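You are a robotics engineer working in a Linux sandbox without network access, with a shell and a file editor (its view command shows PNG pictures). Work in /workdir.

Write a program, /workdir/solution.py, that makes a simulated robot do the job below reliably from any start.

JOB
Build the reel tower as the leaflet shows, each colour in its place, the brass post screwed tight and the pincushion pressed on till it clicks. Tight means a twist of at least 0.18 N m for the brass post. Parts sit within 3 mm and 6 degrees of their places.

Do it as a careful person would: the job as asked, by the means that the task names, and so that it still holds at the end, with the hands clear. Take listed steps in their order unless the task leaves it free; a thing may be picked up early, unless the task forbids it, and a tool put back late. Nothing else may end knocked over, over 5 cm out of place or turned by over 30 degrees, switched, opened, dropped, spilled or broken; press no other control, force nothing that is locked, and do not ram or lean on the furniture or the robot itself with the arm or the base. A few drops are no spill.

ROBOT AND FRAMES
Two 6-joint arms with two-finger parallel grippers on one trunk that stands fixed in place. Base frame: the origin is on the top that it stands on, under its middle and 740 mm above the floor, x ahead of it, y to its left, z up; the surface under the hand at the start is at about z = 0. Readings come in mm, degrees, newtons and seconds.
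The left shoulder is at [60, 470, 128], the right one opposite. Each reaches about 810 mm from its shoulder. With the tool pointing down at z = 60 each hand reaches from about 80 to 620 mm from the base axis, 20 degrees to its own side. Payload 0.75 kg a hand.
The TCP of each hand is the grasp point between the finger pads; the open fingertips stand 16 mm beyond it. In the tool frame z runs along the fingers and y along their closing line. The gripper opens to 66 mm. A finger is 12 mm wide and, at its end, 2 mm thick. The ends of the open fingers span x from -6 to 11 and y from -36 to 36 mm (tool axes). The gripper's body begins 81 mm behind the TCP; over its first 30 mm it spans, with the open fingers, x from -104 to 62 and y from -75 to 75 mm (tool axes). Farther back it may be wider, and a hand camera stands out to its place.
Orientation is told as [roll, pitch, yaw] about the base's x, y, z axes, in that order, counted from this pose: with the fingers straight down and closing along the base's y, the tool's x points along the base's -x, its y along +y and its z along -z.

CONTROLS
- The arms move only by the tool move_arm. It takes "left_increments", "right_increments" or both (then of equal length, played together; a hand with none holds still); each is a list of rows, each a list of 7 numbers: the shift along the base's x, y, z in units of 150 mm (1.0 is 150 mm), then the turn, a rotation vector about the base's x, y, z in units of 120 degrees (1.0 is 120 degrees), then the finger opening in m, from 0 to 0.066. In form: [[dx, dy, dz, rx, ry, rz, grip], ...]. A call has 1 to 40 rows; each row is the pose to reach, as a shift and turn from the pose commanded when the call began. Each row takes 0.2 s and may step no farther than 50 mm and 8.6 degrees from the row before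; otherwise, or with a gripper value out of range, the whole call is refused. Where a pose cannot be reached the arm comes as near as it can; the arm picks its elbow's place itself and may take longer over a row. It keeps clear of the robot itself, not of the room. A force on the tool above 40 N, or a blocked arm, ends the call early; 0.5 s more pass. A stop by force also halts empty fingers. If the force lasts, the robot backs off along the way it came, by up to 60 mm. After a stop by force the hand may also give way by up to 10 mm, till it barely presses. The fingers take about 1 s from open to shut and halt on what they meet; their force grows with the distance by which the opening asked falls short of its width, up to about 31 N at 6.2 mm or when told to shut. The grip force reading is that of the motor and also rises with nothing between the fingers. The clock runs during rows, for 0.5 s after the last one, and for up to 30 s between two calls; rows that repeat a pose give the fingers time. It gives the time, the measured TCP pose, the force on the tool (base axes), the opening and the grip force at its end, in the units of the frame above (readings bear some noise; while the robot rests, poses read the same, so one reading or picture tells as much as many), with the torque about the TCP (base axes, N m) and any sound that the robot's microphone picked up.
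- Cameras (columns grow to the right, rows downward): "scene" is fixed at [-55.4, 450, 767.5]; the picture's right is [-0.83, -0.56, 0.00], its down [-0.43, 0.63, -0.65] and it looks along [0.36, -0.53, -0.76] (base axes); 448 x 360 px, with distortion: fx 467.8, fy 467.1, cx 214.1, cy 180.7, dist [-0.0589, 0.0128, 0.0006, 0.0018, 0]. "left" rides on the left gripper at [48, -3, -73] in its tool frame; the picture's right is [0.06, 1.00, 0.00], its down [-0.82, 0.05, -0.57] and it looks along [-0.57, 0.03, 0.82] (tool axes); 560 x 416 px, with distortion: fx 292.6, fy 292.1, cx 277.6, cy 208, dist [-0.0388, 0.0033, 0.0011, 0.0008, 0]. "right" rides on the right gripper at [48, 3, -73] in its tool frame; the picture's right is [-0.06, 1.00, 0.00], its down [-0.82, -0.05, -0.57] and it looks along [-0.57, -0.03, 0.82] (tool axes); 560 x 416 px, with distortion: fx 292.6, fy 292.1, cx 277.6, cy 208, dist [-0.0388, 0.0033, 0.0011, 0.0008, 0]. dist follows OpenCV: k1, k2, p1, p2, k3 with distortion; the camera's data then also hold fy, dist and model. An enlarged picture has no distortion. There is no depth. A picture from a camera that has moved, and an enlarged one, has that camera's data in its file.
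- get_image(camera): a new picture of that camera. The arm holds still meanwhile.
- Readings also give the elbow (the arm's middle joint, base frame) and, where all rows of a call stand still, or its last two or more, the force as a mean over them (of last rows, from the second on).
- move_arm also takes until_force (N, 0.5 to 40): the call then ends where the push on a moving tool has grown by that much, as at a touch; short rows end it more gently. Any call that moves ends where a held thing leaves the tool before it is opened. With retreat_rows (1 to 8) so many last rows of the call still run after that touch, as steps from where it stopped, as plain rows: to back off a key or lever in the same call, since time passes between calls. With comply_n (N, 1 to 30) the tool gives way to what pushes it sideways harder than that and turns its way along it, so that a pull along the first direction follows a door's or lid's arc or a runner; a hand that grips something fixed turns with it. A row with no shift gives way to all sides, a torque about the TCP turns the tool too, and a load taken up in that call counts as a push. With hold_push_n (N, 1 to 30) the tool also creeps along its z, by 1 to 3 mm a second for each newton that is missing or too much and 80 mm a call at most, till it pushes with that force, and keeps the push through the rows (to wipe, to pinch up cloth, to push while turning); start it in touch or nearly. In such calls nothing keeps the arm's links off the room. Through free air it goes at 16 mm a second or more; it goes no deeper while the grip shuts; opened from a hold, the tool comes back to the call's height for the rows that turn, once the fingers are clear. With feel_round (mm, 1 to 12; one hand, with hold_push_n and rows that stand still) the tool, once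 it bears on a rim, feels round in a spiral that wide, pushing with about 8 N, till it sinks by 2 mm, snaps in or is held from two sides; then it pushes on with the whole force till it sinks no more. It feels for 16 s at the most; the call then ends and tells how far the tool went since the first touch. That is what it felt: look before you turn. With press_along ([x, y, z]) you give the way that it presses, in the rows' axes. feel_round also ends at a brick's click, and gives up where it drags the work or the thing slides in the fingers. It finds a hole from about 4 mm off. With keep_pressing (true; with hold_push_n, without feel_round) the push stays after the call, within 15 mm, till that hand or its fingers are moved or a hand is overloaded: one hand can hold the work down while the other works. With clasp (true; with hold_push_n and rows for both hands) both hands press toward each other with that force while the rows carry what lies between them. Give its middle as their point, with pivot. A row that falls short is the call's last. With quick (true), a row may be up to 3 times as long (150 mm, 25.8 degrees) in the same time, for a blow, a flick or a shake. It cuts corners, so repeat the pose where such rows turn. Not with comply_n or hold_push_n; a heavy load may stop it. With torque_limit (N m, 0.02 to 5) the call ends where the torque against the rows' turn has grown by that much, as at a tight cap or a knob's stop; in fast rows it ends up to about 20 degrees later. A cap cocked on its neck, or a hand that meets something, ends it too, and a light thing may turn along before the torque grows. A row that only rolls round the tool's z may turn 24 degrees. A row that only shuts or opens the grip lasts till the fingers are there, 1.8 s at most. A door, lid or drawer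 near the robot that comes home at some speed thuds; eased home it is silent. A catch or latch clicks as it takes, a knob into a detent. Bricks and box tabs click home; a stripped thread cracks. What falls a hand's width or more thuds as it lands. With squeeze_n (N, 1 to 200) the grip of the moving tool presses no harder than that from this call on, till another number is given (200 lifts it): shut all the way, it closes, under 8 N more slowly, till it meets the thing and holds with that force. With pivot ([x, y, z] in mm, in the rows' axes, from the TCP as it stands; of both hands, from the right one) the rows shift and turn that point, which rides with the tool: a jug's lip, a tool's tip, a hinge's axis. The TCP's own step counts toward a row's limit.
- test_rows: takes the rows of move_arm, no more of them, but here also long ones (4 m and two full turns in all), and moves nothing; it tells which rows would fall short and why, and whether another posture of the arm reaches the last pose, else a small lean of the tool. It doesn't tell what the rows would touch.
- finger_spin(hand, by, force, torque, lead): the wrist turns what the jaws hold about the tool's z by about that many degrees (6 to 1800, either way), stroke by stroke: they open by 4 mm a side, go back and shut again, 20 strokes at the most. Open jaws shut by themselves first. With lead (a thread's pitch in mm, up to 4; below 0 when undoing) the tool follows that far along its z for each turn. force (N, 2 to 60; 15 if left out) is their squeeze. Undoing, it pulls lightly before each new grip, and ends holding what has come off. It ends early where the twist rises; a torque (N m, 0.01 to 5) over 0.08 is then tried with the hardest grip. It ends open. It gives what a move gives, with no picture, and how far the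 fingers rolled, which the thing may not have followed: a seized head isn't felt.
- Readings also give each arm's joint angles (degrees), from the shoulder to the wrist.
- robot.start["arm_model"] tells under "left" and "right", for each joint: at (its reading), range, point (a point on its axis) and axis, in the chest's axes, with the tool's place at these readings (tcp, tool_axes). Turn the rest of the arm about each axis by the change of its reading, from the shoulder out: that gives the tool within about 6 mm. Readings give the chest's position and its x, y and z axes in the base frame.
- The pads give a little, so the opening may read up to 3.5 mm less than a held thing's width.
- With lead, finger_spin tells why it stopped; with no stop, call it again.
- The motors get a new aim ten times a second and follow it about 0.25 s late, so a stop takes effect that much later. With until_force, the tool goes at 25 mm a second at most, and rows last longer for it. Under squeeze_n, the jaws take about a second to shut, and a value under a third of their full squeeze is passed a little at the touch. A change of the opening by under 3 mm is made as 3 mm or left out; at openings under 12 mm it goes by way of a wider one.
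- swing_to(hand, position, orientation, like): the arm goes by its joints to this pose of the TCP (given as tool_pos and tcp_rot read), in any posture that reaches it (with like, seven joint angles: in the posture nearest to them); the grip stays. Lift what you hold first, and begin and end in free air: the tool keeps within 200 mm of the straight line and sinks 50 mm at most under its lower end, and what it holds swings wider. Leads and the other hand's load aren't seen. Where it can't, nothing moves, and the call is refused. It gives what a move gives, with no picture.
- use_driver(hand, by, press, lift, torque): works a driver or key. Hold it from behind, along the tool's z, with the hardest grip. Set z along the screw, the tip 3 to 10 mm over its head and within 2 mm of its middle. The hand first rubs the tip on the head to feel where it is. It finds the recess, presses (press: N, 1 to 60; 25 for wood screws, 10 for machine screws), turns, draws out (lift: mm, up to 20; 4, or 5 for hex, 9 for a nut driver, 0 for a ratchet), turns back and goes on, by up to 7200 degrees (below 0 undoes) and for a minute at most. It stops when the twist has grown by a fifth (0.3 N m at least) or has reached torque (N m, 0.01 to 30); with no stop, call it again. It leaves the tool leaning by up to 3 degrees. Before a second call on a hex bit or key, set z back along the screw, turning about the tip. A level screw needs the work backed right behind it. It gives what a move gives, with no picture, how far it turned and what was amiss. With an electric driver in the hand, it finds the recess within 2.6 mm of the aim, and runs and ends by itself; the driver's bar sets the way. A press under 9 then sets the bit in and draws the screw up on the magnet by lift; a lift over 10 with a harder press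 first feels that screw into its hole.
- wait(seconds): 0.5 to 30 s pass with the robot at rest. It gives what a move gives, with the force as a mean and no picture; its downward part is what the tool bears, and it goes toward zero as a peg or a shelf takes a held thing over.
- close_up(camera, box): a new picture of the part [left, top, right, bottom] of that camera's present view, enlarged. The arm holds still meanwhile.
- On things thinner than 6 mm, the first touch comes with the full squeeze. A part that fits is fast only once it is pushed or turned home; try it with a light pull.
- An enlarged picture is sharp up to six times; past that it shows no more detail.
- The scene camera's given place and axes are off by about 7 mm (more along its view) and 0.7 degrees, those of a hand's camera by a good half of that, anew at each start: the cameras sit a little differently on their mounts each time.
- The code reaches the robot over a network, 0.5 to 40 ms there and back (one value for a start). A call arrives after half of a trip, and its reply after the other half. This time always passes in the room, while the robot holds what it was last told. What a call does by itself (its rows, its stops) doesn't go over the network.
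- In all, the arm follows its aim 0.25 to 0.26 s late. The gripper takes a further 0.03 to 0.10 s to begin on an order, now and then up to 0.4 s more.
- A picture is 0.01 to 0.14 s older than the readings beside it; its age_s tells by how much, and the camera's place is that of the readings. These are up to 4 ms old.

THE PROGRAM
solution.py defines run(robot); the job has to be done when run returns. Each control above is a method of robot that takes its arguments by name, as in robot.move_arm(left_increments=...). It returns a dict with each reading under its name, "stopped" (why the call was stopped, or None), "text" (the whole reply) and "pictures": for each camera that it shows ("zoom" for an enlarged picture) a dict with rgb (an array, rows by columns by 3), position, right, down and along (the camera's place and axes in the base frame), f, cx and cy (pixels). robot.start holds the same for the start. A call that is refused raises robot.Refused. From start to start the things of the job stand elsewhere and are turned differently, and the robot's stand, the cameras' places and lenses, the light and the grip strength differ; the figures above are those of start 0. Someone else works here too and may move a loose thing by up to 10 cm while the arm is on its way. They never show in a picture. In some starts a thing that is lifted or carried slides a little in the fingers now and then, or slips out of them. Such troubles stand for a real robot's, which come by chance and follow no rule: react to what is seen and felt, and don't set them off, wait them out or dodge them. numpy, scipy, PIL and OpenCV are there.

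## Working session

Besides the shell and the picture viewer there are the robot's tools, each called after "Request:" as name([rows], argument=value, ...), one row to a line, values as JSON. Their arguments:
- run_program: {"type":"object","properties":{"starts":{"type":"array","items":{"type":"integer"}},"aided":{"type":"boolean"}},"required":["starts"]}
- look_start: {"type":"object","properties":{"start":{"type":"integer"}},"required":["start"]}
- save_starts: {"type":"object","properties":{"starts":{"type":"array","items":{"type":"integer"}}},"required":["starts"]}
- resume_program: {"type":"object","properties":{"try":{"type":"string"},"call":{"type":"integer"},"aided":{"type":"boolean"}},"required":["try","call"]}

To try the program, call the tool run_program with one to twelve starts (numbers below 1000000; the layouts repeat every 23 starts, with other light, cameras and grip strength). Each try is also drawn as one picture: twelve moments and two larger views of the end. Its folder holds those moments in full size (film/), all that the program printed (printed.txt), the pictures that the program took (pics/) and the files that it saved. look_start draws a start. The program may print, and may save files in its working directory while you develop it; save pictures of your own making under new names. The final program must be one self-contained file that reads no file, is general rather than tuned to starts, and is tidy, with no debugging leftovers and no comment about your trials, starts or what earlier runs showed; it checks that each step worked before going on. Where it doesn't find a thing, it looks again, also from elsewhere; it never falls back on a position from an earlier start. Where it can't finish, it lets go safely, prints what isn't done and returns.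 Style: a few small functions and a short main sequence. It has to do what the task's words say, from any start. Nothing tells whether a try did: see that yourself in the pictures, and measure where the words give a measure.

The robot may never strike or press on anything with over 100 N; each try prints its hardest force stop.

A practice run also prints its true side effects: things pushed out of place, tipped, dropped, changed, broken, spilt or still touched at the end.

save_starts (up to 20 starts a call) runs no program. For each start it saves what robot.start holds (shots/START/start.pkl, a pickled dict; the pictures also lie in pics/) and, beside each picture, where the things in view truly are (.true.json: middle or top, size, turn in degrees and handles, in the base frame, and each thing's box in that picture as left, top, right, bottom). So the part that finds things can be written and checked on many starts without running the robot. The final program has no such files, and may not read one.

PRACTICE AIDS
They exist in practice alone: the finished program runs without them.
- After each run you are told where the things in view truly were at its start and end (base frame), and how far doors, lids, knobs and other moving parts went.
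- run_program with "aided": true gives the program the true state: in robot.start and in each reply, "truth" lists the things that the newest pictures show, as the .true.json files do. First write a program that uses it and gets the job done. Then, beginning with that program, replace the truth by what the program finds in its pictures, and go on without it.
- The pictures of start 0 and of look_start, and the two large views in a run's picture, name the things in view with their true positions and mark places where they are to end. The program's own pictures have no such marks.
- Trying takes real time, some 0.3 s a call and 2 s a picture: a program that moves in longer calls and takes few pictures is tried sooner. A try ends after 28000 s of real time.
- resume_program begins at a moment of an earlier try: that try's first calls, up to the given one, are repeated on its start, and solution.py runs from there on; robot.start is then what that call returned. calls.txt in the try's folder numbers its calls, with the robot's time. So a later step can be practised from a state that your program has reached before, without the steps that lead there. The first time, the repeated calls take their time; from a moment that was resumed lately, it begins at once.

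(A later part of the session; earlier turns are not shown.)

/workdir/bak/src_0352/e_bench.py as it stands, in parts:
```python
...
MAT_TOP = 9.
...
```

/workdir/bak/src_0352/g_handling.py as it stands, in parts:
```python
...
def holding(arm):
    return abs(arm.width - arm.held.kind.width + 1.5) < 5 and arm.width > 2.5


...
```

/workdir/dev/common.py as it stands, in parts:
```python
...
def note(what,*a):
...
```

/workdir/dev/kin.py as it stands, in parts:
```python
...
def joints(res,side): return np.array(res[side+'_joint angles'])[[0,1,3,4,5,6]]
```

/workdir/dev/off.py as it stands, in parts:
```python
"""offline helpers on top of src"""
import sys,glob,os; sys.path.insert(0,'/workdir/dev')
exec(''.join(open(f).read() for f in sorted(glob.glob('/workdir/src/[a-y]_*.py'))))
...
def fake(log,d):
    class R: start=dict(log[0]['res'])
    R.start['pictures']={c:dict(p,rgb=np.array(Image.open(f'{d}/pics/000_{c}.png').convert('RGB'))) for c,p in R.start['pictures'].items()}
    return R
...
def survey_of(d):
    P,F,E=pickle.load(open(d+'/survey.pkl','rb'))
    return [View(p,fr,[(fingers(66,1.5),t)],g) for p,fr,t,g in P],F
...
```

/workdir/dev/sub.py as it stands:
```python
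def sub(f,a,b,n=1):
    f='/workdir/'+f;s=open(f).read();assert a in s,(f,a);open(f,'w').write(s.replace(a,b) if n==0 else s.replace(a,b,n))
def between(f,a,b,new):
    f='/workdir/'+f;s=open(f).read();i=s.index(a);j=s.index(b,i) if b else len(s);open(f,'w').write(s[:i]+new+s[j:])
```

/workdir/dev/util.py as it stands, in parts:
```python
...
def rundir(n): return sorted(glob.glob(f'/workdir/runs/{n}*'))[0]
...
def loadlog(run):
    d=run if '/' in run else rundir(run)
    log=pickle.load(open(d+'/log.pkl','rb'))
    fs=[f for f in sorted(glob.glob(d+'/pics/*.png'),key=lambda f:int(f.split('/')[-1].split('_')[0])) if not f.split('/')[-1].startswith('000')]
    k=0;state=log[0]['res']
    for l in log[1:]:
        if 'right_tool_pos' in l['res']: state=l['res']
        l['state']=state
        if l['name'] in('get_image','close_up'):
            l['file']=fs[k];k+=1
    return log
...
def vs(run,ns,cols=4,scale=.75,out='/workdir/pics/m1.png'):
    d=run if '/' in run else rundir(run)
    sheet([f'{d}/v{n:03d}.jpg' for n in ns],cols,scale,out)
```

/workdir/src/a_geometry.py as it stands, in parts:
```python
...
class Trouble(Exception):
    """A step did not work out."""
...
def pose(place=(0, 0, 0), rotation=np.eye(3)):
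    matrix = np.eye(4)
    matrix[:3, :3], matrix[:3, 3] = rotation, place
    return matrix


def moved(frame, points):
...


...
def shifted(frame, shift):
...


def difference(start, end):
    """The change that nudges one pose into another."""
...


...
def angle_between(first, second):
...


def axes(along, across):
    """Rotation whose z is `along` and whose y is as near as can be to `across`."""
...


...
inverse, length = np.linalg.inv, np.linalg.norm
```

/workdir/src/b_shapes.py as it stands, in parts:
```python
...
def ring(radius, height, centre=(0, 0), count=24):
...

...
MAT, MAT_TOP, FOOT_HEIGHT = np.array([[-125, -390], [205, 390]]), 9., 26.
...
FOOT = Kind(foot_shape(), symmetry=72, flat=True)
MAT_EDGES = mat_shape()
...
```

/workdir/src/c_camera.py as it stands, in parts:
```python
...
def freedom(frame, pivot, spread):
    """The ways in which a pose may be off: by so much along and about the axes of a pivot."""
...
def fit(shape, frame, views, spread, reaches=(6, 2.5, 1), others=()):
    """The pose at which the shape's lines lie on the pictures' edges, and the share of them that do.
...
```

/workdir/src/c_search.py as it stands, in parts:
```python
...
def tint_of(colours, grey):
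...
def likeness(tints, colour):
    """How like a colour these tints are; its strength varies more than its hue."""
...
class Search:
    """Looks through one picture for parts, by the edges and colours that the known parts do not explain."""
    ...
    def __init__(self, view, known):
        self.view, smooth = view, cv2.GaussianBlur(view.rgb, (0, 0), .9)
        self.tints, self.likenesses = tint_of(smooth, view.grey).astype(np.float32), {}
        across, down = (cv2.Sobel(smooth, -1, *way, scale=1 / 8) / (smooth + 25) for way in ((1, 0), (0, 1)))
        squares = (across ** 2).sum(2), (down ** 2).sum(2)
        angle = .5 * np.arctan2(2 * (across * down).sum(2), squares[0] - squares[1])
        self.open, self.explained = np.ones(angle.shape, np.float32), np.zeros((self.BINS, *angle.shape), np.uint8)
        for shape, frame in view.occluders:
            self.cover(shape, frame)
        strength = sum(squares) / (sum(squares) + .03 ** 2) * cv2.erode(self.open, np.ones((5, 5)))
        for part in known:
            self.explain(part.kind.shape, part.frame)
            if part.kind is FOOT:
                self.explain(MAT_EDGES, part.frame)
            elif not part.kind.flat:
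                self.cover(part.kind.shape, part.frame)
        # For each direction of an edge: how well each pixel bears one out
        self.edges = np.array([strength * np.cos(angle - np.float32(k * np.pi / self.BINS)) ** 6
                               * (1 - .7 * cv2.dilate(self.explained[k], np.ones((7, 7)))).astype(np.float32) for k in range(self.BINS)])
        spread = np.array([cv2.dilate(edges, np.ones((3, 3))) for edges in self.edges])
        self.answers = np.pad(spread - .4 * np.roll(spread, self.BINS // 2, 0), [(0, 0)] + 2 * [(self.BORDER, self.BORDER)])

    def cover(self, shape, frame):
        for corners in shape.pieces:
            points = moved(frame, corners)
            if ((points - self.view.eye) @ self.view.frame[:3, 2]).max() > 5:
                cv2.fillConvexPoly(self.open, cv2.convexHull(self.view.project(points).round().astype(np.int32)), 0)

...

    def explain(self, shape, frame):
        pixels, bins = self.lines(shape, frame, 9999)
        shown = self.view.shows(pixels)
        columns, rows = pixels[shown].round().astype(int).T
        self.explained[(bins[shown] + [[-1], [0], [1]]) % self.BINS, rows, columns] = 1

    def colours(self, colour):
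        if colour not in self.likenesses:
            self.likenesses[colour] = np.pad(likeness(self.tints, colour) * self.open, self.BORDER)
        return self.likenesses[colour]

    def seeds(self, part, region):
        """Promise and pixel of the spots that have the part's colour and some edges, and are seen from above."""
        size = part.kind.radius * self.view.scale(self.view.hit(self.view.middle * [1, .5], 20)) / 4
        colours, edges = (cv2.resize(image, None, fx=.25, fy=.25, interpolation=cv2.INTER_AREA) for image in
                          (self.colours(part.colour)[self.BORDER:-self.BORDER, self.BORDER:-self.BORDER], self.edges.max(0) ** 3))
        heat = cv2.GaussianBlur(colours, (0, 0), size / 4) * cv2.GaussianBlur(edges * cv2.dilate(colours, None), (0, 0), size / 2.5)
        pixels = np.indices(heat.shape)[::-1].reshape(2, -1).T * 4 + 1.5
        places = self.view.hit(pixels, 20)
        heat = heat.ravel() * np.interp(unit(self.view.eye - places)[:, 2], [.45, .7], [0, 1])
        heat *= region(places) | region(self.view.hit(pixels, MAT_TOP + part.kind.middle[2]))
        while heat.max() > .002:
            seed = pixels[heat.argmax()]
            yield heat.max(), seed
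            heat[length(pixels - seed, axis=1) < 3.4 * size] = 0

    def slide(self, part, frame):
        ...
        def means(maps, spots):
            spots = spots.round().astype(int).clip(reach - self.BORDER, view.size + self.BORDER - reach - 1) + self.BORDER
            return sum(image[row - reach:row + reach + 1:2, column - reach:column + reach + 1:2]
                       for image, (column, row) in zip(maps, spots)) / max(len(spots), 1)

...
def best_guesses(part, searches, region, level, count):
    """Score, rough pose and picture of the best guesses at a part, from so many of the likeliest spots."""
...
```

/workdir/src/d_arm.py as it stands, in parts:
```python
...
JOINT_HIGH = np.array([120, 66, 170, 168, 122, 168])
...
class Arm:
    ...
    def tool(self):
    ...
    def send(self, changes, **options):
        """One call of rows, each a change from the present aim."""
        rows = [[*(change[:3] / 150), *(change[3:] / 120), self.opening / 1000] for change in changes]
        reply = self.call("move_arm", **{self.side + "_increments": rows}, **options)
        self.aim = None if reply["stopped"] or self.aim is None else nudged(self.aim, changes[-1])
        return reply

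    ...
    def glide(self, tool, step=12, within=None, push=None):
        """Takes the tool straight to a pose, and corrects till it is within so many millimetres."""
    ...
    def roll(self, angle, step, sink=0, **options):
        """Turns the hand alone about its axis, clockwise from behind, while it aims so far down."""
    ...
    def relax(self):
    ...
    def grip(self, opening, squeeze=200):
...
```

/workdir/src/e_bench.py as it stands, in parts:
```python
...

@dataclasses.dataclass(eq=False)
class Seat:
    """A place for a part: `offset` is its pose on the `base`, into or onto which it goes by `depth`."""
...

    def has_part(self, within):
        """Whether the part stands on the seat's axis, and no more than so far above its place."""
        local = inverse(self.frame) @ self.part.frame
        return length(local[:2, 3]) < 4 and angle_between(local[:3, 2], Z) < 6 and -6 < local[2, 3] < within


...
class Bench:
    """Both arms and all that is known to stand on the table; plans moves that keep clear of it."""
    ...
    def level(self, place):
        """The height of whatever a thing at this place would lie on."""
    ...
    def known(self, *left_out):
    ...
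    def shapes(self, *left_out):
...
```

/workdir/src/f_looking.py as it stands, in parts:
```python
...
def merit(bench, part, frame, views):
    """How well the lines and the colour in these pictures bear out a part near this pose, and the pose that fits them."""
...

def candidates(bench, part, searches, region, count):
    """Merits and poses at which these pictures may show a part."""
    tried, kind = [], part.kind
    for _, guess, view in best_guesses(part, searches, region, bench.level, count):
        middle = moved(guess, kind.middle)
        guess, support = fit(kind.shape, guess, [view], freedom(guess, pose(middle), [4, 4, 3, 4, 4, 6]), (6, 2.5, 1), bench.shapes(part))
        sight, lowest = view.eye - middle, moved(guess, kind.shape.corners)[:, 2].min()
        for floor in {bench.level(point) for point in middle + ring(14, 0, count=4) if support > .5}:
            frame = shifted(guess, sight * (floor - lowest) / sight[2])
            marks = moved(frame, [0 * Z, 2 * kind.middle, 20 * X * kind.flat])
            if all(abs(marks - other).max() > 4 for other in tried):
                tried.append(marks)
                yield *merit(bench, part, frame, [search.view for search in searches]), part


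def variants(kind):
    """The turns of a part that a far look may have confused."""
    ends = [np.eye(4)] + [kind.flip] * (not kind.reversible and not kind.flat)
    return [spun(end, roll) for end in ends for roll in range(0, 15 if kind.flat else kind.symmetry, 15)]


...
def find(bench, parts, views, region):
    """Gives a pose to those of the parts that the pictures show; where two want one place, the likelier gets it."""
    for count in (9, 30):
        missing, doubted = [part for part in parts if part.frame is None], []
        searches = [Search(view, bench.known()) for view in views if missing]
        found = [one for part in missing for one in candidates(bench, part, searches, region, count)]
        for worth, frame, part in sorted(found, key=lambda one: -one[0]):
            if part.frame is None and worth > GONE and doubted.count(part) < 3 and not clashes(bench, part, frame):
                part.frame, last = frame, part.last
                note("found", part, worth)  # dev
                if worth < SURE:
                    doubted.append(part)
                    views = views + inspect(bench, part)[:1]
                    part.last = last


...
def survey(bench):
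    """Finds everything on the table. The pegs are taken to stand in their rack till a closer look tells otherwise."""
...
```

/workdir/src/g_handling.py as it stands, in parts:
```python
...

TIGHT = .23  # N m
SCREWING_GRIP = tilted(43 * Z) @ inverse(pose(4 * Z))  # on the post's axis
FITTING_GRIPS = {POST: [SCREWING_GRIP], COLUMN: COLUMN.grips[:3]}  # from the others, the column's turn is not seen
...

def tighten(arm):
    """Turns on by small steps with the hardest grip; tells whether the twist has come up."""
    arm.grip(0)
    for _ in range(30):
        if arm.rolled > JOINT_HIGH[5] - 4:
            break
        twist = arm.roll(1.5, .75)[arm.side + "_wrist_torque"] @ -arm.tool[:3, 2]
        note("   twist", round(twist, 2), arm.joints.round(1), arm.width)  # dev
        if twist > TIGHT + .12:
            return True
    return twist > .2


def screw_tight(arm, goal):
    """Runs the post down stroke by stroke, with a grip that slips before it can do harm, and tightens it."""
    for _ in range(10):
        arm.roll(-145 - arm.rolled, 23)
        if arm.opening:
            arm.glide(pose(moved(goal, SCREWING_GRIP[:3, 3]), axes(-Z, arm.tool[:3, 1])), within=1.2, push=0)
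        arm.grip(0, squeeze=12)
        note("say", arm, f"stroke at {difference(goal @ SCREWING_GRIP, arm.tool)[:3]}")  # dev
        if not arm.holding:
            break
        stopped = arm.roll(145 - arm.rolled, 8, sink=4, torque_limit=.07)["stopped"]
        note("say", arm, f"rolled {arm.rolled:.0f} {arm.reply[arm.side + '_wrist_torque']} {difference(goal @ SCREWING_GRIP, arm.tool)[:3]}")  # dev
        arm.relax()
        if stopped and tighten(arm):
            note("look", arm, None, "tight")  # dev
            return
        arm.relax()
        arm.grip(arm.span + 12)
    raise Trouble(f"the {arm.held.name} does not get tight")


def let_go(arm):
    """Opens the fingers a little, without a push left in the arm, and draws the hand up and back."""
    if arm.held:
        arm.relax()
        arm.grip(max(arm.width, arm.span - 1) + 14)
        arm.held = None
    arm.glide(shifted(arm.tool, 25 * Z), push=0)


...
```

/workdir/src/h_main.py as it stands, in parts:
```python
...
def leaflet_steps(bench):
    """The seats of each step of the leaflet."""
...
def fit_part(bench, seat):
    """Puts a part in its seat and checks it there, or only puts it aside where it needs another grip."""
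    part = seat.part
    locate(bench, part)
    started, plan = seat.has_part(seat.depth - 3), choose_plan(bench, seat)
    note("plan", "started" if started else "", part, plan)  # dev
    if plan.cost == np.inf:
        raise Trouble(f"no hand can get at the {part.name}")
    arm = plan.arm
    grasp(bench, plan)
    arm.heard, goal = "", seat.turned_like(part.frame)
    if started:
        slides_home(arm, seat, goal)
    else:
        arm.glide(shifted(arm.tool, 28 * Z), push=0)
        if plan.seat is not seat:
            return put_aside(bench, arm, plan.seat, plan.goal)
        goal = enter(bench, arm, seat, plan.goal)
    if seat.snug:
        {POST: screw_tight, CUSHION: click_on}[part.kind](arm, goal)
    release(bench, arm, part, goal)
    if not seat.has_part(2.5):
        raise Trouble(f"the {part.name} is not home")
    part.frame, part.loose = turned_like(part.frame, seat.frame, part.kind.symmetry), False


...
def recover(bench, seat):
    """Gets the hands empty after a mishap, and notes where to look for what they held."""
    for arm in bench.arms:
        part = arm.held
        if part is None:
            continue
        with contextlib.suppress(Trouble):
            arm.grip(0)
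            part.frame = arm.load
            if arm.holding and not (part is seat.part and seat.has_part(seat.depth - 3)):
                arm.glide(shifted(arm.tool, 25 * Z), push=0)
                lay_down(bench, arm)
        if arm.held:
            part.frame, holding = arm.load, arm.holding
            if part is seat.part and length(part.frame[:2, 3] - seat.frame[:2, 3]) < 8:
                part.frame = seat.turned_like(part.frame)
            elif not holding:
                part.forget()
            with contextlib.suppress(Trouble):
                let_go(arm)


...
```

View /workdir/runs/021_start20/film.png

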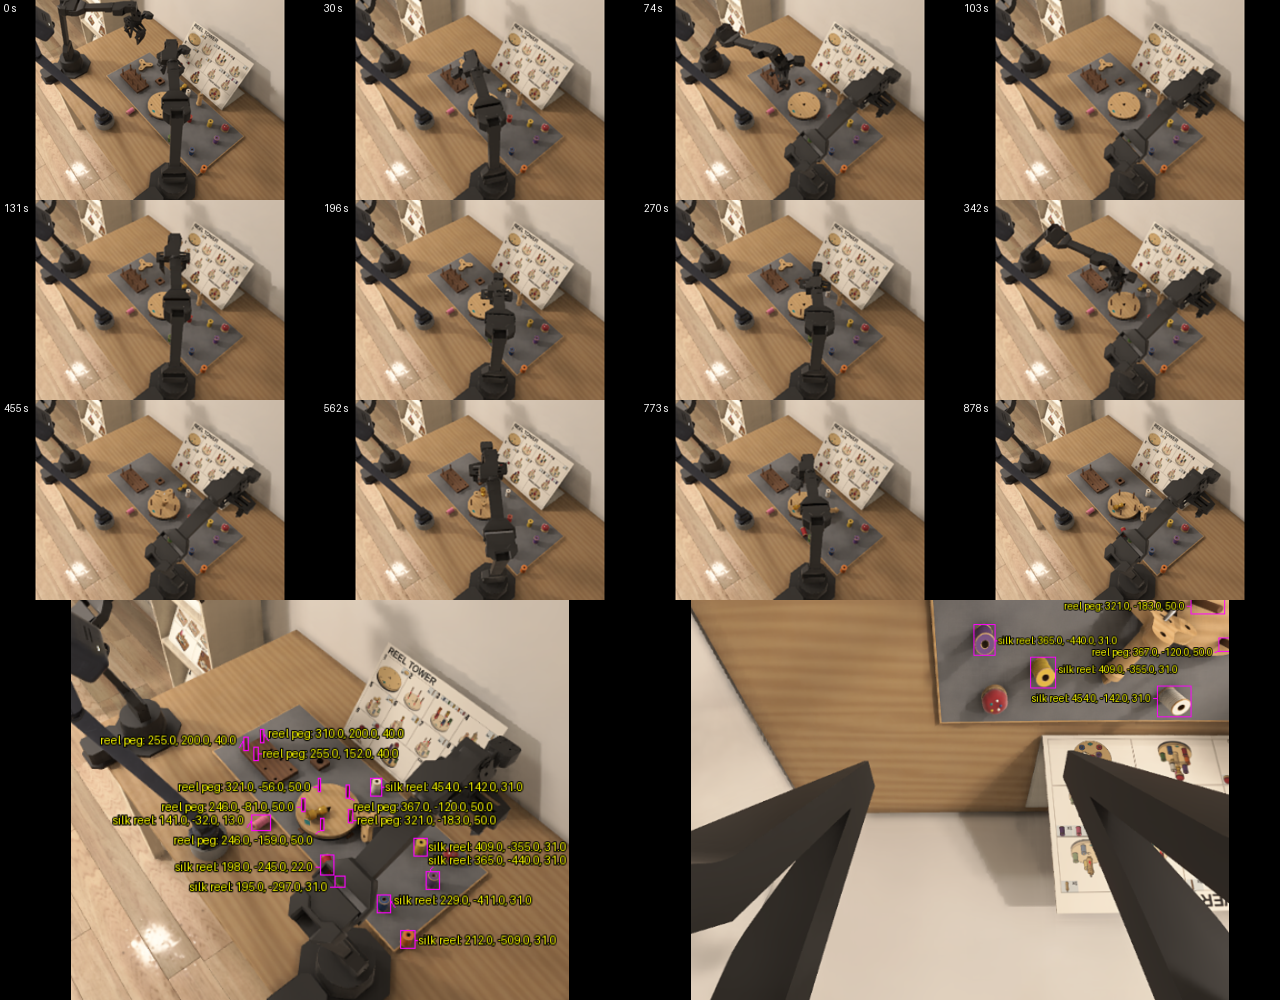

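```bash
cd /workdir && cat > dev/cl.py <<'E'
import sys; sys.path.insert(0,'/workdir/dev')
from util import *
log=loadlog(sys.argv[1]);a,b=int(sys.argv[2]),int(sys.argv[3]);s=sys.argv[4] if len(sys.argv)>4 else 'right'
for l in log:
    if a<=l['n']<=b:
        r=l['res'];A=l['args']
        if l['name']=='move_arm':
            rows=A.get(s+'_increments')
            if rows is None: print(l['n'],'other arm');continue
            last=np.array(rows[-1]);x=f"{len(rows)}r {(last[:3]*150).round(1)} {(last[3:6]*120).round(1)} g{last[6]*1000:.0f} "+' '.join(f'{k}={v}' for k,v in A.items() if 'incr' not in k)
        else: x=l['name']+(' '+l['file'].split('/')[-1] if 'file' in l else '')
        if s+'_tool_pos' in r and l['name'] not in('get_image','close_up'): x+=f" | t{r['clock']} p{r[s+'_tool_pos']} r{r[s+'_tcp_rot']} F{r[s+'_contact_force']} T{r[s+'_wrist_torque']} w{r[s+'_grip_width']} {r[s+'_finger_force']} {r.get('stopped') or ''} {r.get('heard') or ''}"
        print(l['n'],x.replace('  ',' ').replace(', ',' '))
E
python3 dev/cl.py 021_start20 310 324; python3 -c "
import sys; sys.path.insert(0,'dev')
from util import *
vs('021_start20',[93,94,95,96,97,98,99,102])"
```

```text
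310 close_up 349_zoom.png
311 2r [-12.6  0.3 -12.1] [-0.6 0.4 0. ] g0 | t542.3 p[299.1 -124.6 177.5] r[0.7 1.7 57.5] F[4.0 4.8 2.0] T[-0.1 0.09 0.04] w25.0 33.0 
312 1r [ 0.9 0. 11.2] [ 1. -0.7 0.1] g0 | t543.2 p[298.9 -123.7 181.8] r[0.6 1.6 57.5] F[0.6 0.1 -4.1] T[0.17 -0.06 -0.03] w25.0 33.0 
313 1r [ 1.  0.4 -6.9] [-0.5 -0. -0.3] g0 | t544.1 p[299.5 -123.0 182.3] r[0.6 1.3 57.7] F[-2.0 -1.1 -2.1] T[-0.1 0.13 0.0] w25.0 33.1 
314 3r [ 0.1  1.5 -15.6] [-1.8 1.6 0.2] g0 | t545.5 p[300.5 -121.8 172.2] r[0.7 2.6 57.6] F[-1.3 -2.2 -0.6] T[-0.03 -0.01 -0.01] w25.0 32.7 
315 1r [-1.1 -3.5 7.4] [ 2.4 -1.5 -0.1] g0 | t546.4 p[300.2 -123.0 169.5] r[0.8 1.6 57.7] F[4.7 6.6 -1.3] T[-0.2 0.07 -0.03] w25.0 32.4 
316 7r [0. 0. 0.] [ 0.2 -2.9 142.2] g0 | t548.9 p[304.0 -125.2 172.4] r[0.2 -0.9 -166.4] F[1.5 0.5 0.3] T[0.05 0.06 -0.03] w0.0 15.8 stopped in row 7 (right hand): the held thing left the tool; the commanded pose is now the measured one 
317 1r [0. 0. 0.] [0. 0. 0.] g0 squeeze_n=12 | t549.8 p[304.0 -125.2 172.4] r[0.2 -0.9 -166.4] F[0.6 0.6 0.6] T[0.04 0.05 0.02] w0.0 16.6 
318 1r [0. 0. 0.] [0. 0. 0.] g0 squeeze_n=200 | t550.7 p[304.1 -125.3 172.4] r[0.2 -0.9 -166.4] F[0.2 0.3 0.2] T[0.06 0.05 0.01] w0.0 16.6 
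319 swing_to | t551.6 p[304.3 -125.4 172.4] r[0.2 -0.8 -166.4] F[2.0 1.6 0.2] T[-0.01 0.07 0.02] w0.0 16.8 
320 1r [ 0.3 1.1 -2.5] [-0.3 0.4 0. ] g0 | t552.6 p[304.7 -125.7 172.3] r[0.1 -1.0 -166.4] F[-2.0 -2.4 -0.9] T[0.07 -0.01 0.03] w0.0 16.5 
321 1r [0. 0. 0.] [0. 0. 0.] g39 squeeze_n=200 | t554.1 p[304.9 -125.7 172.4] r[0.1 -0.9 -166.4] F[-1.9 -3.0 -2.4] T[0.11 -0.04 -0.03] w39.0 0.1 
322 3r [-0.2 -2.4 33.9] [ 1. -0.8 -0. ] g39 | t555.5 p[305.3 -125.1 198.6] r[0.1 -0.8 -166.3] F[0.7 0.7 -3.7] T[0.13 -0.02 -0.02] w39.0 0.1 
323 20r [-52.2 -56.4 104.3] [ 13.6  8.8 -120. ] g66 | t560.3 p[256.1 -179.8 310.8] r[-3.5 -11.2 73.2] F[2.2 3.1 2.0] T[0.13 -0.05 0.02] w65.9 0.1 
324 4r [-1.8 -1.5 13.5] [ 4.2  2.7 -18.6] g66 | t561.8 p[250.4 -185.5 324.6] r[0.5 -13.8 53.8] F[-2.5 -2.3 -3.8] T[0.04 -0.05 -0.02] w65.9 0.1 
```

View /workdir/pics/m1.png

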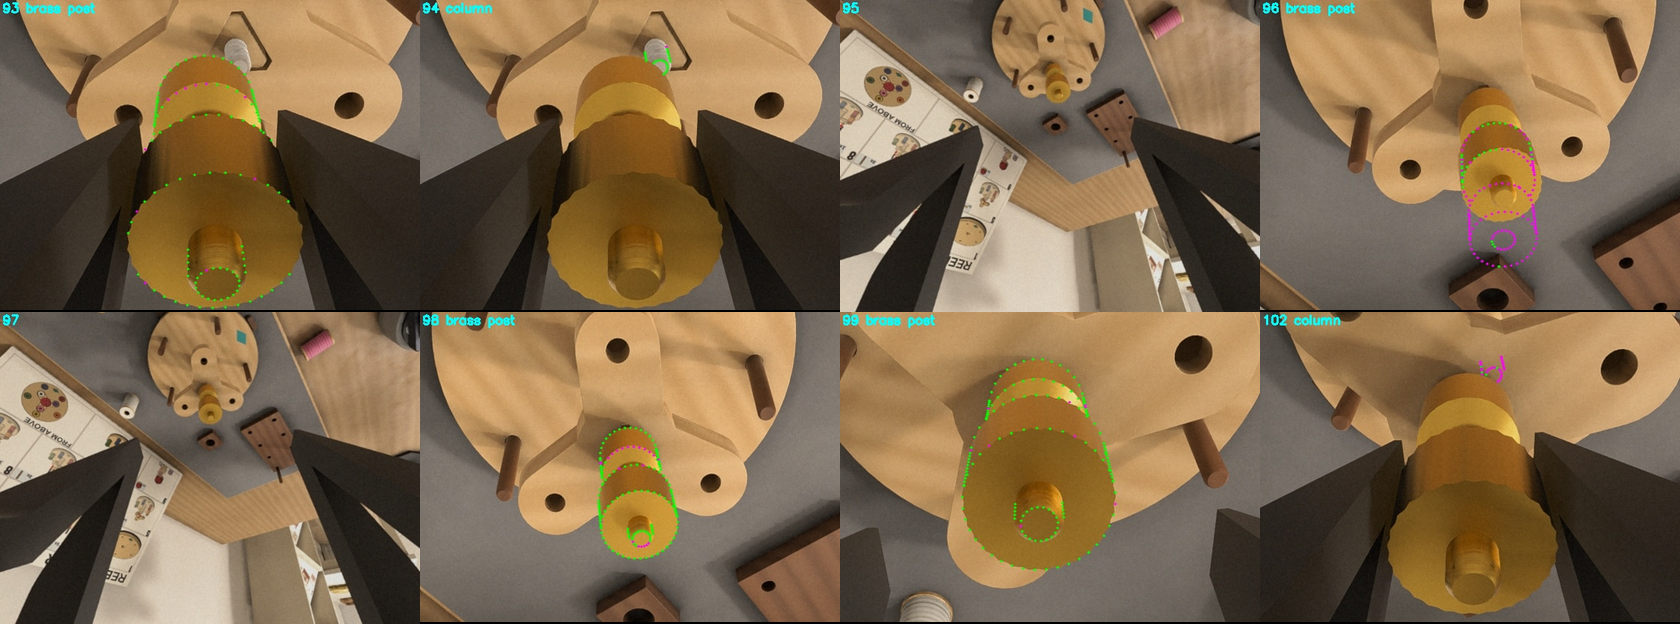

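```bash
cd /workdir && python3 dev/cl.py 021_start7 333 344 | cut -c1-200; echo; python3 dev/cl.py 021_start2 284 290| cut -c1-200; echo; python3 dev/cl.py 021_start9 284 296| cut -c1-200; for s in 9 7 2 6 20; do echo -n "$s: "; grep -c ' miss\|^   v [0-9]' runs/021_start$s/dev.txt; grep -E 'sunk' runs/021_start$s/dev.txt | awk '{printf "%s/%s ", $2,$4}'; echo; tail -1 runs/021_start$s/dev.txt; done
```

```text
333 3r [ 4.4  2.2 -22.5] [-2.6 1.3 0.1] g0 | t502.3 p[300.5 -66.0 167.8] r[1.6 1.2 56.4] F[-2.0 -2.9 -0.5] T[-0.13 0.14 -0.03] w23.5 33.1 
334 1r [-3.4 -2.4 9.7] [ 2.6 -1.3 0.1] g0 | t503.2 p[299.3 -67.9 165.5] r[1.8 -0.1 56.4] F[5.5 8.4 -0.3] T[-0.1 -0.11 -0.01] w23.5 33.4 
335 7r [0. 0. 0.] [ 0.8 -8.5 146.7] g0 | t505.3 p[299.7 -69.4 164.9] r[-1.6 -1.2 -160.1] F[0.8 2.8 -5.2] T[0.12 -0.08 -0.51] w23.3 33.1 
336 1r [0. 0. 0.] [0. 0. 0.] g0 squeeze_n=12 | t506.7 p[298.4 -68.4 165.2] r[-1.6 -0.9 -156.8] F[4.1 4.9 -0.6] T[-0.13 0.12 -0.01] w23.3 13.8 
337 37r [-0. -0. -4.] [ -1.5  16.7 -289.3] g0 torque_limit=0.07 | t519.6 p[298.7 -67.6 164.6] r[-0.9 1.8 -85.7] F[4.2 4.7 0.4] T[-0.07 -0.04 0.04] w23.3 13.1 
338 1r [ 1.7 0.7 -3.2] [-0.2 -0.2 0.5] g0 | t521.0 p[298.6 -67.6 164.0] r[-0.8 1.8 -85.9] F[-0.1 0.2 -2.8] T[0.12 0.04 0.02] w23.3 13.5 
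339 1r [-0.1 0. -0.6] [ 0. -0.1 -0.2] g0 | t521.9 p[298.6 -67.6 164.0] r[-0.8 1.8 -85.9] F[1.1 0.2 -2.7] T[0.09 0.02 0.02] w23.3 13.2 
340 1r [0. 0. 0.] [0. 0. 0.] g38 squeeze_n=200 | t523.0 p[299.0 -67.8 164.1] r[-0.7 1.7 -85.8] F[0.4 -0.4 -1.2] T[0.11 -0.01 0.02] w38.2 0.1 
341 13r [0. 0. 0.] [ 0.3 -15.8 288.8] g38 | t526.3 p[298.9 -67.2 165.8] r[-2.1 -0.1 -157.3] F[-1.0 -1.3 -0.1] T[-0.1 0.1 -0.03] w38.2 0.1 
342 1r [ 0.5 2.3 -2.7] [-1.7 -0.6 -0.7] g38 | t527.2 p[298.9 -65.7 165.8] r[-0.7 0.3 -157.2] F[-4.3 -6.2 -1.9] T[0.15 -0.08 0.01] w38.2 0.1 
343 1r [-1.5 -4.8 9.6] [ 1. -0.1 -0.1] g38 | t528.0 p[298.2 -66.9 166.9] r[-0.6 0.1 -157.2] F[3.8 7.6 0.4] T[0.03 -0.05 -0.01] w38.2 0.0 
344 1r [0. 0. 0.] [0. 0. 0.] g0 squeeze_n=12 | t529.9 p[296.7 -68.7 167.0] r[-0.6 -0.1 -157.2] F[-1.2 -1.2 0.1] T[0.2 -0.11 -0.02] w25.4 9.7 

284 3r [ 1.  1.6 -15.7] [-1.9 1.3 0. ] g0 | t424.7 p[301.9 -120.9 175.0] r[0.4 2.9 60.0] F[-1.3 -2.7 -1.3] T[0.02 -0.06 0.03] w25.0 25.8 
285 1r [-2.2 -3.7 6.7] [ 2.6 -1.3 0.1] g0 | t425.4 p[300.6 -122.3 171.3] r[0.5 1.8 60.0] F[5.5 6.5 -0.6] T[-0.18 0.0 -0.02] w25.0 25.9 
286 7r [0. 0. 0.] [ 0.3 -2.1 140.1] g0 | t427.3 p[302.9 -123.7 172.3] r[0.5 -1.2 -161.8] F[4.6 6.2 -2.4] T[0.09 -0.07 -0.26] w25.0 25.8 
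287 1r [0. 0. 0.] [0. 0. 0.] g0 squeeze_n=12 | t428.6 p[302.8 -123.8 172.3] r[0.5 -1.2 -161.1] F[4.2 6.4 -2.0] T[0.04 0.02 -0.18] w25.0 13.5 
288 37r [-0. -0. -4.] [ -0.6  4.4 -289.1] g0 torque_limit=0.07 | t441.7 p[299.7 -123.9 172.0] r[-1.0 -0.6 -88.4] F[1.4 1.4 -1.2] T[0.01 0.05 0.05] w24.8 13.3 
289 1r [-0.4 0.7 -0.8] [-0.3 -0.  0.5] g0 | t442.4 p[299.6 -123.9 172.0] r[-1.0 -0.6 -88.4] F[-0.3 -0.9 -1.8] T[0.03 0.03 0.02] w24.8 13.3 
290 1r [-0.1 0. -0. ] [0. 0. 0.] g0 | t443.2 p[299.6 -123.9 172.0] r[-1.0 -0.6 -88.4] F[0.1 -0.5 -1.4] T[0.0 0.08 0.03] w24.8 13.0 

284 3r [ 0.9  1.6 -20.1] [-2. 1. -0.] g0 | t460.8 p[303.9 -19.7 171.3] r[-4.2 2.9 65.6] F[-1.6 -2.8 -1.5] T[0.03 -0.03 0.01] w25.2 23.0 
285 1r [-1. -3.6 12.4] [ 2.5 -0.9 -0.3] g0 | t461.7 p[303.5 -21.3 167.6] r[-3.9 2.4 65.4] F[6.4 11.8 -0.7] T[-0.13 0.02 0.0] w25.2 23.0 
286 7r [0. 0. 0.] [ -9.5  3.1 141.8] g0 | t463.8 p[305.2 -22.9 169.0] r[4.4 1.0 -155.3] F[3.4 5.2 -3.5] T[0.05 0.04 -0.35] w25.4 23.0 
287 1r [0. 0. 0.] [0. 0. 0.] g0 squeeze_n=12 | t464.8 p[305.2 -23.0 169.2] r[4.5 0.9 -152.8] F[2.8 5.7 -1.7] T[0.06 -0.02 -0.02] w25.4 11.5 
288 37r [-0. -0. -4.] [ 19.4  -6.4 -289. ] g0 torque_limit=0.07 | t475.7 p[302.1 -22.5 168.5] r[2.3 -3.5 -81.8] F[2.7 7.3 0.2] T[-0.22 0.16 0.03] w25.4 12.1 
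289 1r [-0.6 0.9 -3.4] [-0.3 0.2 0.4] g0 | t476.6 p[302.1 -22.2 168.6] r[2.4 -3.4 -81.8] F[-1.7 -0.5 -3.7] T[0.05 -0.07 0.01] w25.4 12.3 
290 1r [0. 0.3 0.1] [ 0.1 -0.1 0. ] g0 | t477.5 p[302.1 -22.2 168.6] r[2.4 -3.4 -81.8] F[-0.4 -0.1 -3.3] T[0.01 -0.03 0.03] w25.4 11.5 
291 1r [0. 0. 0.] [0. 0. 0.] g38 squeeze_n=200 | t478.6 p[302.1 -22.1 168.8] r[2.4 -3.4 -81.8] F[-1.0 -1.1 -1.5] T[0.03 0.01 0.0] w38.3 0.1 
292 13r [0. 0. 0.] [-18.8  7.4 288.8] g38 | t482.0 p[302.4 -21.9 169.0] r[3.9 1.2 -152.4] F[0.5 2.0 -0.8] T[0.01 0.03 0.0] w38.3 0.2 
293 1r [ 2.4 1.9 -7.5] [ 0.  1.8 -0.2] g38 | t483.2 p[303.8 -21.8 167.2] r[3.1 0.2 -152.6] F[-4.9 -10.2 -3.1] T[0.14 -0.1 -0.01] w38.3 0.1 
294 1r [0. 0. 0.] [0. 0. 0.] g0 squeeze_n=12 | t484.8 p[304.1 -21.4 167.1] r[3.0 0.2 -152.6] F[-4.0 -8.5 -0.4] T[0.1 -0.11 0.02] w25.4 11.1 
295 37r [-0. -0. -4.] [  9.6  -7.3 -289.9] g0 torque_limit=0.07 | t497.3 p[306.0 -21.3 165.2] r[1.4 -2.5 -82.3] F[-0.4 -0.3 2.9] T[-0.09 -0.08 0.04] w24.7 12.1 
296 1r [ 1.5 -0.9 8.2] [ 0.7 -0.7 0.3] g0 | t498.2 p[306.1 -21.3 165.1] r[1.4 -2.5 -82.4] F[1.6 3.2 0.0] T[-0.05 0.02 0.03] w24.7 11.2 
9: 1
0/2.3 7/4.1 0/7.0 0/6.3 0/5.6 0/4.8 0/7.0 0/8.5 0/6.9 
END cpu 113
7: 5
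0/3.1 7/3.1 0/1.9 7/1.9 0/2.3 7/3.8 0/4.1 0/4.7 0/2.2 7/3.1 0/3.1 7/5.7 0/4.4 0/4.7 0/6.4 0/10.5 0/7.6 
END cpu 100
2: 2
0/4.7 0/5.8 0/5.6 0/4.1 0/6.1 0/5.6 0/1.4 7/4.0 0/6.1 0/6.9 
END cpu 98
6: 4
0/3.2 7/5.0 0/1.9 7/1.8 0/4.1 0/4.5 0/1.6 7/1.5 0/2.1 7/2.1 0/4.6 0/2.4 7/5.2 0/3.4 7/6.6 0/6.1 0/7.4 
END cpu 132
20: 8
0/2.9 7/6.3 0/6.0 0/1.8 7/1.8 0/4.9 0/3.6 7/5.2 0/2.0 7/2.1 0/2.9 7/4.5 0/5.1 0/6.8 0/6.4 0/-3.0 7/-3.0 0/-3.2 7/-3.3 0/-3.0 7/-3.1 0/-2.9 7/-2.9 0/-2.8 7/-2.9 0/-3.2 7/-3.3 0/5.8 
END cpu 287
```

```bash
cd /workdir
cat dev/sub.py; cat > /tmp/e.py <<'E'
import sys; sys.path.insert(0,'/workdir/dev')
from sub import *
f='src/g_handling.py'
sub(f,"TIGHT = .23  # N m\n","TIGHT, SLIPPING = .29, .24  # N m as the wrist reads it, with its own friction: aimed at, and enough if the fingers slip\n")
between(f,"def tighten(arm):","def let_go(arm):",'''def tighten(arm):
    """Turns on by small steps with the hardest grip; tells whether the twist has come up."""
    arm.grip(0)
    twists = [0]
    while arm.rolled < JOINT_HIGH[5] - 4 and len(twists) < (12 if twists[-1] < .1 else 32):
        twists.append(arm.roll(1.5, .75)[arm.side + "_wrist_torque"] @ -arm.tool[:3, 2])
        note("   twist", round(twists[-1], 2), arm.joints.round(1), arm.width)  # dev
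        if np.mean(twists[-2:]) > TIGHT:
            return True
    return np.mean(twists[-5:]) > SLIPPING


def screw_tight(arm, goal):
    """Runs the post down stroke by stroke, with a grip that slips before it can do harm, and tightens it."""
    for _ in range(12):
        arm.grip(0, squeeze=12)
        note("say", arm, f"stroke at {difference(goal @ SCREWING_GRIP, arm.tool)[:3]}")  # dev
        if not arm.holding:
            break
        stopped = arm.rolled < 140 and arm.roll(145 - arm.rolled, 8, sink=4, torque_limit=.07)["stopped"]
        note("say", arm, f"rolled {arm.rolled:.0f} {arm.reply[arm.side + '_wrist_torque']} {difference(goal @ SCREWING_GRIP, arm.tool)[:3]}")  # dev
        arm.relax()
        if stopped and tighten(arm) and arm.holding:
            return
        arm.relax()
        arm.grip(arm.span + 12)
        arm.roll(-145 - arm.rolled, 23)
        arm.glide(pose(moved(goal, SCREWING_GRIP[:3, 3]), axes(-Z, arm.tool[:3, 1])), within=1.2, push=0)
    raise Trouble(f"the {arm.held.name} does not get tight")


''')
f='src/e_bench.py'
between(f,"    def has_part(self, within):","@dataclasses.dataclass\nclass Plan",'''    def has_part(self, within, lean=0):
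        """Whether the part stands on the seat's axis, no more than so far above its place; the tower may lean so much."""
        local = inverse(self.frame) @ self.part.frame
        aside = 4 + np.radians(lean) * max(self.frame[2, 3] - MAT_TOP - FOOT_HEIGHT, 0)
        return length(local[:2, 3]) < aside and angle_between(local[:3, 2], Z) < 6 + lean and -6 < local[2, 3] < within

    @property
    def started(self):
        return self.has_part(self.depth - 3, 9)


''')
f='src/h_main.py'
sub(f,"seat.has_part(seat.depth - 3), choose","seat.started, choose")
sub(f,"seat.has_part(seat.depth - 3))","seat.started)")
f='src/c_search.py'
sub(f,'''        self.view, smooth = view, cv2.GaussianBlur(view.rgb, (0, 0), .9)
        self.tints, self.likenesses = tint_of(smooth, view.grey).astype(np.float32), {}
''','''        self.view, smooth = view, cv2.GaussianBlur(view.rgb, (0, 0), .9)
        self.tints, self.likenesses = tint_of(smooth, view.grey).astype(np.float16), {}
''')
between(f,"        self.open, self.explained = ","    def cover(self",'''        self.open, explained = np.ones(angle.shape, np.uint8), np.zeros((self.BINS, *angle.shape), np.uint8)
        for shape, frame in view.occluders:
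            self.cover(shape, frame)
        strength = sum(squares) / (sum(squares) + .03 ** 2) * cv2.erode(self.open, np.ones((5, 5)))
        for part in known:
            self.mark(explained, part.kind.shape, part.frame)
            if part.kind is FOOT:
                self.mark(explained, MAT_EDGES, part.frame)
            elif not part.kind.flat:
                self.cover(part.kind.shape, part.frame)
        # For each direction of an edge: how well each pixel bears one out
        edges = np.array([strength * np.cos(angle - np.float32(k * np.pi / self.BINS)) ** 6
                          * (1 - .7 * cv2.dilate(explained[k], np.ones((7, 7)))) for k in range(self.BINS)], np.float32)
        spread = np.array([cv2.dilate(one, np.ones((3, 3))) for one in edges])
        self.answers = self.in_hundredths(spread - .4 * np.roll(spread, self.BINS // 2, 0))
        self.edginess = cv2.resize(edges.max(0) ** 3, None, fx=.25, fy=.25, interpolation=cv2.INTER_AREA)

    def in_hundredths(self, maps):
        return np.pad((100 * maps).round().astype(np.int16), [(0, 0)] * (maps.ndim - 2) + 2 * [(self.BORDER, self.BORDER)])

''')
sub(f,'''    def explain(self, shape, frame):''','''    def mark(self, explained, shape, frame):''')
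sub(f,"        self.explained[(bins","        explained[(bins")
sub(f,"self.likenesses[colour] = np.pad(likeness(self.tints, colour) * self.open, self.BORDER)","self.likenesses = {colour: self.in_hundredths(likeness(self.tints, colour) * self.open)}")
sub(f,'''        colours, edges = (cv2.resize(image, None, fx=.25, fy=.25, interpolation=cv2.INTER_AREA) for image in
                          (self.colours(part.colour)[self.BORDER:-self.BORDER, self.BORDER:-self.BORDER], self.edges.max(0) ** 3))
        heat = cv2.GaussianBlur(colours, (0, 0), size / 4) * cv2.GaussianBlur(edges * cv2.dilate(colours, None), (0, 0), size / 2.5)
''','''        colours = self.colours(part.colour)[self.BORDER:-self.BORDER, self.BORDER:-self.BORDER] / 100
        colours = cv2.resize(colours, None, fx=.25, fy=.25, interpolation=cv2.INTER_AREA)
        heat = cv2.GaussianBlur(colours, (0, 0), size / 4) * cv2.GaussianBlur(self.edginess * cv2.dilate(colours, None), (0, 0), size / 2.5)
''')
sub(f,"for image, (column, row) in zip(maps, spots)) / max(len(spots), 1)","for image, (column, row) in zip(maps, spots)) / (100 * max(len(spots), 1))")
f='src/f_looking.py'
sub(f,'''        searches = [Search(view, bench.known()) for view in views if missing]
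        found = [one for part in missing for one in candidates(bench, part, searches, region, count)]
''','''        found = list(candidates(bench, missing, views, region, count)) if missing else []
''')
between(f,"def candidates(","def variants(",'''def candidates(bench, parts, views, region, count):
    """Merits and poses at which these pictures may show each of the parts."""
    searches = [Search(view, bench.known()) for view in views]
    for part in parts:
        tried, kind = [], part.kind
        for _, guess, view in best_guesses(part, searches, region, bench.level, count):
            middle = moved(guess, kind.middle)
            guess, support = fit(kind.shape, guess, [view], freedom(guess, pose(middle), [4, 4, 3, 4, 4, 6]), (6, 2.5, 1), bench.shapes(part))
            sight, lowest = view.eye - middle, moved(guess, kind.shape.corners)[:, 2].min()
            for floor in {bench.level(point) for point in middle + ring(14, 0, count=4) if support > .5}:
                frame = shifted(guess, sight * (floor - lowest) / sight[2])
                marks = moved(frame, [0 * Z, 2 * kind.middle, 20 * X * kind.flat])
                if all(abs(marks - other).max() > 4 for other in tried):
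                    tried.append(marks)
                    yield *merit(bench, part, frame, views), part


''')
E
python3 /tmp/e.py && cat dev/t4.py dev/t5.py dev/t6.py dev/t7.py
```

```text
def sub(f,a,b,n=1):
    f='/workdir/'+f;s=open(f).read();assert a in s,(f,a);open(f,'w').write(s.replace(a,b) if n==0 else s.replace(a,b,n))
def between(f,a,b,new):
    f='/workdir/'+f;s=open(f).read();i=s.index(a);j=s.index(b,i) if b else len(s);open(f,'w').write(s[:i]+new+s[j:])
import sys; sys.path.insert(0,'dev')
from t3 import *
B,steps=load_bench(int(sys.argv[1]))
for seats in steps[:4]:
    for s in seats: s.part.frame=s.frame
def follow(seat):
    part=seat.part
    best=B.plan(seat,UPRIGHT_GRIPS if part.kind is POST else None)
    for spare in spare_seats(B,part,False)[:3] if best.cost>30 else []:
        p=B.plan(spare);best=cheapest([best,dataclasses.replace(p,cost=p.cost+12)])
    return best
for seat in steps[4][0],steps[6][0]:
    if seat is steps[6][0]:
        for seats in steps[4:6]:
            for s in seats: s.part.frame=s.frame
    part=seat.part
    for sp in spare_seats(B,part,True)[:3]:
        mid=moved(sp.frame,part.kind.middle);line=f'{part.name} {mid.round()}'
        for a in range(-120,121,30):
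            part.frame=pose(mid,turn(a*Z))@pose(-mid)@sp.frame
            line+=f' {a}:'+desc(follow(seat))
        print(line,flush=True)
import sys; sys.path.insert(0,'dev')
from off import *
ims=[]
for run,ns in (('020_start0',[311,389]),('020_start2',[int(a) for a in sys.argv[1:]])):
  log=loadlog(run)
  for n0 in ns:
    B,steps=bench_at(run,n0);col=steps[2][0].part
    cl=[l['n'] for l in log if l['n']>=n0 and l['name']=='close_up']
    for k,n in enumerate(cl[:2]):
        arm,v=view_at(B,log,n)
        f0=col.frame if k==0 else arm.tool@inh
        f,s=fit(COLUMN.shape,f0,[v],freedom(f0,pose(moved(f0,80*Z)),[4,4,2.5,1.5,1.5,0]),(10,3,1.2))
        res=[fit(COLUMN.shape,spun(f,r),[v],freedom(spun(f,r),f,[.3,.3,.3,.1,.1,5]),(1.5,1)) for r in range(0,120,10)]
        print(n,' '.join(f'{bearing((inverse(f)@g)[:3,0]):.1f}:{s:.2f}' for g,s in res))
        g=max(res,key=lambda r:r[1])[0]
        if k==0:
            l=[l for l in log if l['n']>n and l['res'].get(arm.side+'_finger_force',0)>15][0];arm.take_readings(l['res'],np.array(l['res'][arm.side+'_joint angles'])[[0,1,3,4,5,6]]);inh=inverse(arm.tool)@g
        ims.append(draw(v,[(COLUMN.shape,g)]))
sheet(ims,4,.85)
import sys; sys.path.insert(0,'dev')
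from off import *
def colviews():
  for run,ns in (('020_start0',[310,389]),('020_start2',[311,399])):
    log=loadlog(run)
    for n0 in ns:
        B,steps=bench_at(run,n0);col=steps[2][0].part
        ng=[l['n'] for l in log if l['n']>n0 and l['res'].get('right_finger_force',0)>15][0]
        cl=[l['n'] for l in log if l['name']=='close_up'];n1=max(n for n in cl if n<ng);n2=min(n for n in cl if n>ng)
        arm,v=view_at(B,log,n1);f0=col.frame
        f,s=fit(COLUMN.shape,f0,[v],freedom(f0,pose(moved(f0,80*Z)),[4,4,2.5,1.5,1.5,0]),(14,6,3,1.2));yield v,f
        l=log[ng];arm.take_readings(l['res'],np.array(l['res'][arm.side+'_joint angles'])[[0,1,3,4,5,6]]);inh=inverse(arm.tool)@f
        arm,v=view_at(B,log,n2);f0=arm.tool@inh
        f,s=fit(COLUMN.shape,f0,[v],freedom(f0,pose(moved(f0,80*Z)),[2,2,2,1.5,1.5,0]),(8,3,1.2));yield v,f
if __name__=='__main__':
    ims=[]
    for v,f in colviews():
        im=plane(v,moved(f,101.5*Z),f[:3,0],f[:3,1],(-14,14),(-14,14),16,5).astype(float)
        ims.append((im-np.median(im))*2.2+120)
    sheet(ims,4,1)
import sys; sys.path.insert(0,'dev')
from t6 import *
import time
def side_contrast(view, frame):
    """How clearly a picture shows the long edges of the column's upper tenon at this pose."""
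    across, along = np.meshgrid(np.linspace(-1.05, 1.05, 8), np.linspace(-6.5, 6.5, 27))
    total = 0
    for angle, height in itertools.product((60, 180, 300), (88.2, 101.3)):
        points = moved(frame, (5.8 + across[..., None]) * heading(angle) + along[..., None] * heading(angle + 90) + height * Z)
        seen = ~view.hidden(points[:, 4], [(COLUMN.shape, frame)]) & view.shows(view.project(points[:, 4]))
        steps = np.diff(np.log(view.colours(view.project(points)) + 20), axis=1)[seen].clip(-.04, .04)
        total += length(steps.sum(0), axis=-1).max()
    return total
for v,f in colviews():
    t=time.time();r=np.arange(0,120,1.5);s=np.array([side_contrast(v,spun(f,a)) for a in r]);k=s.argmax()
    far=abs((r-r[k]+60)%120-60)>12
    g=spun(f,r[k]);print(r[k],s[k].round(2),s[far].max().round(2),np.median(s).round(2),s[np.arange(k-4,k+5)%len(s)],round(bearing(g[:3,0])%120,1),round(time.time()-t,2))
for s in (0,2):
    print([(t['name'],t.get('turn')) for t in json.load(open(glob.glob(f'shots/{s}/pics/*scene.true.json')[0])) if 'column' in str(t)])
```

```bash
cd /workdir && cat dev/t3.py | head -30; cat > dev/t8.py <<'E'
import sys,time,resource; sys.path.insert(0,'dev')
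from off import *
import off
for n in sys.argv[1:]:
    d=rundir(f'019_start{n}');log=loadlog(d)
    views,F=survey_of(d);B=Bench(fake(log,d));steps=leaflet_steps(B);B.foot.frame=F
    off.inspect=lambda *a:[]
    W={}
    off.note=lambda w,*a: W.__setitem__(a[0].name,round(a[1],2)) if w=='found' else None
    B.face=lambda *a,**k:None
    t=time.time()
    off.sweep=lambda *a:views;off.search_for=lambda *a:None
    off.survey(B)
    print(n,len(views),round(time.time()-t),W,[p.name for p in B.parts if p.frame is None],resource.getrusage(0).ru_maxrss//1024)
E
OMP_NUM_THREADS=1 python3 dev/t8.py 13 2
```

```text
import sys,time; sys.path.insert(0,'dev')
from off import *
import off
def load_bench(s):
    d=f'runs/019_start{s}';log=pickle.load(open(d+'/log.pkl','rb'));B=Bench(fake(log,d));steps=leaflet_steps(B);B.surveyed=True
    _,F,E=pickle.load(open(d+'/survey.pkl','rb'));B.right.errors,B.left.errors=E
    W=dict(pickle.load(open(d+'/found.pkl','rb')));M={'peg rack':'rack','brass post':'post','pincushion':'cushion'}
    for p in B.parts:
        p.frame=W.get(M.get(p.name,p.name.split()[0]))
        if p.frame is not None: p.frame=shifted(p.frame,2*Z)
    for peg,hole in zip([p for p in B.parts if p.kind is PEG],sorted(moved(B.rack.frame,RACK_HOLES),key=lambda h:length(h-B.foot.middle))): peg.frame=pose(hole)
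    return B,steps
def desc(p): return f'{p.cost:.0f}'+('' if p.arm is None else f'{p.arm.side[0]}{round(angle_between(p.grip[:3,2],-Z)*np.sign(.01-p.grip[2,0]))}'+'E'*int(abs(p.grip[2,1])>.5))
def dry(B,seat):
    part=seat.part;line=f' {part.name[:3] if part.kind is not PEG else ""}{"_" if part.lying else ""}'
    for k in range(4):
        p=choose_plan(B,seat);line+=desc(p)
        if p.seat is None or p.seat is seat: break
        part.frame=p.goal;line+=f'@{"_"*int(part.lying)}{part.middle[:2].round().astype(int)}>'
    part.frame=seat.frame
    return line
if __name__=='__main__':
  for s in map(int,sys.argv[1:]):
    B,steps=load_bench(s);t0=time.time();line=f'{s}:'
    for seats in steps: line+=' |'+''.join(dry(B,seat) for seat in seats)
    print(line,round(time.time()-t0),flush=True)
13 16 39 {'block': np.float64(0.83), 'peg rack': np.float64(0.63), 'tier': np.float64(0.79), 'brass post': np.float64(0.7), 'red reel': np.float64(0.62), 'purple reel': np.float64(0.62), 'yellow reel': np.float64(0.6), 'pincushion': np.float64(0.6), 'green reel': np.float64(0.57), 'orange reel': np.float64(0.49), 'white reel': np.float64(0.4), 'pink reel': np.float64(0.4), 'blue reel': np.float64(0.37), 'column': np.float64(0.47)} [] 410
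2 15 43 {'block': np.float64(0.83), 'peg rack': np.float64(0.63), 'pincushion': np.float64(0.73), 'tier': np.float64(0.7), 'purple reel': np.float64(0.66), 'orange reel': np.float64(0.65), 'red reel': np.float64(0.63), 'white reel': np.float64(0.63), 'blue reel': np.float64(0.62), 'brass post': np.float64(0.56), 'yellow reel': np.float64(0.54), 'green reel': np.float64(0.52), 'pink reel': np.float64(0.41), 'column': np.float64(0.54)} [] 433
```

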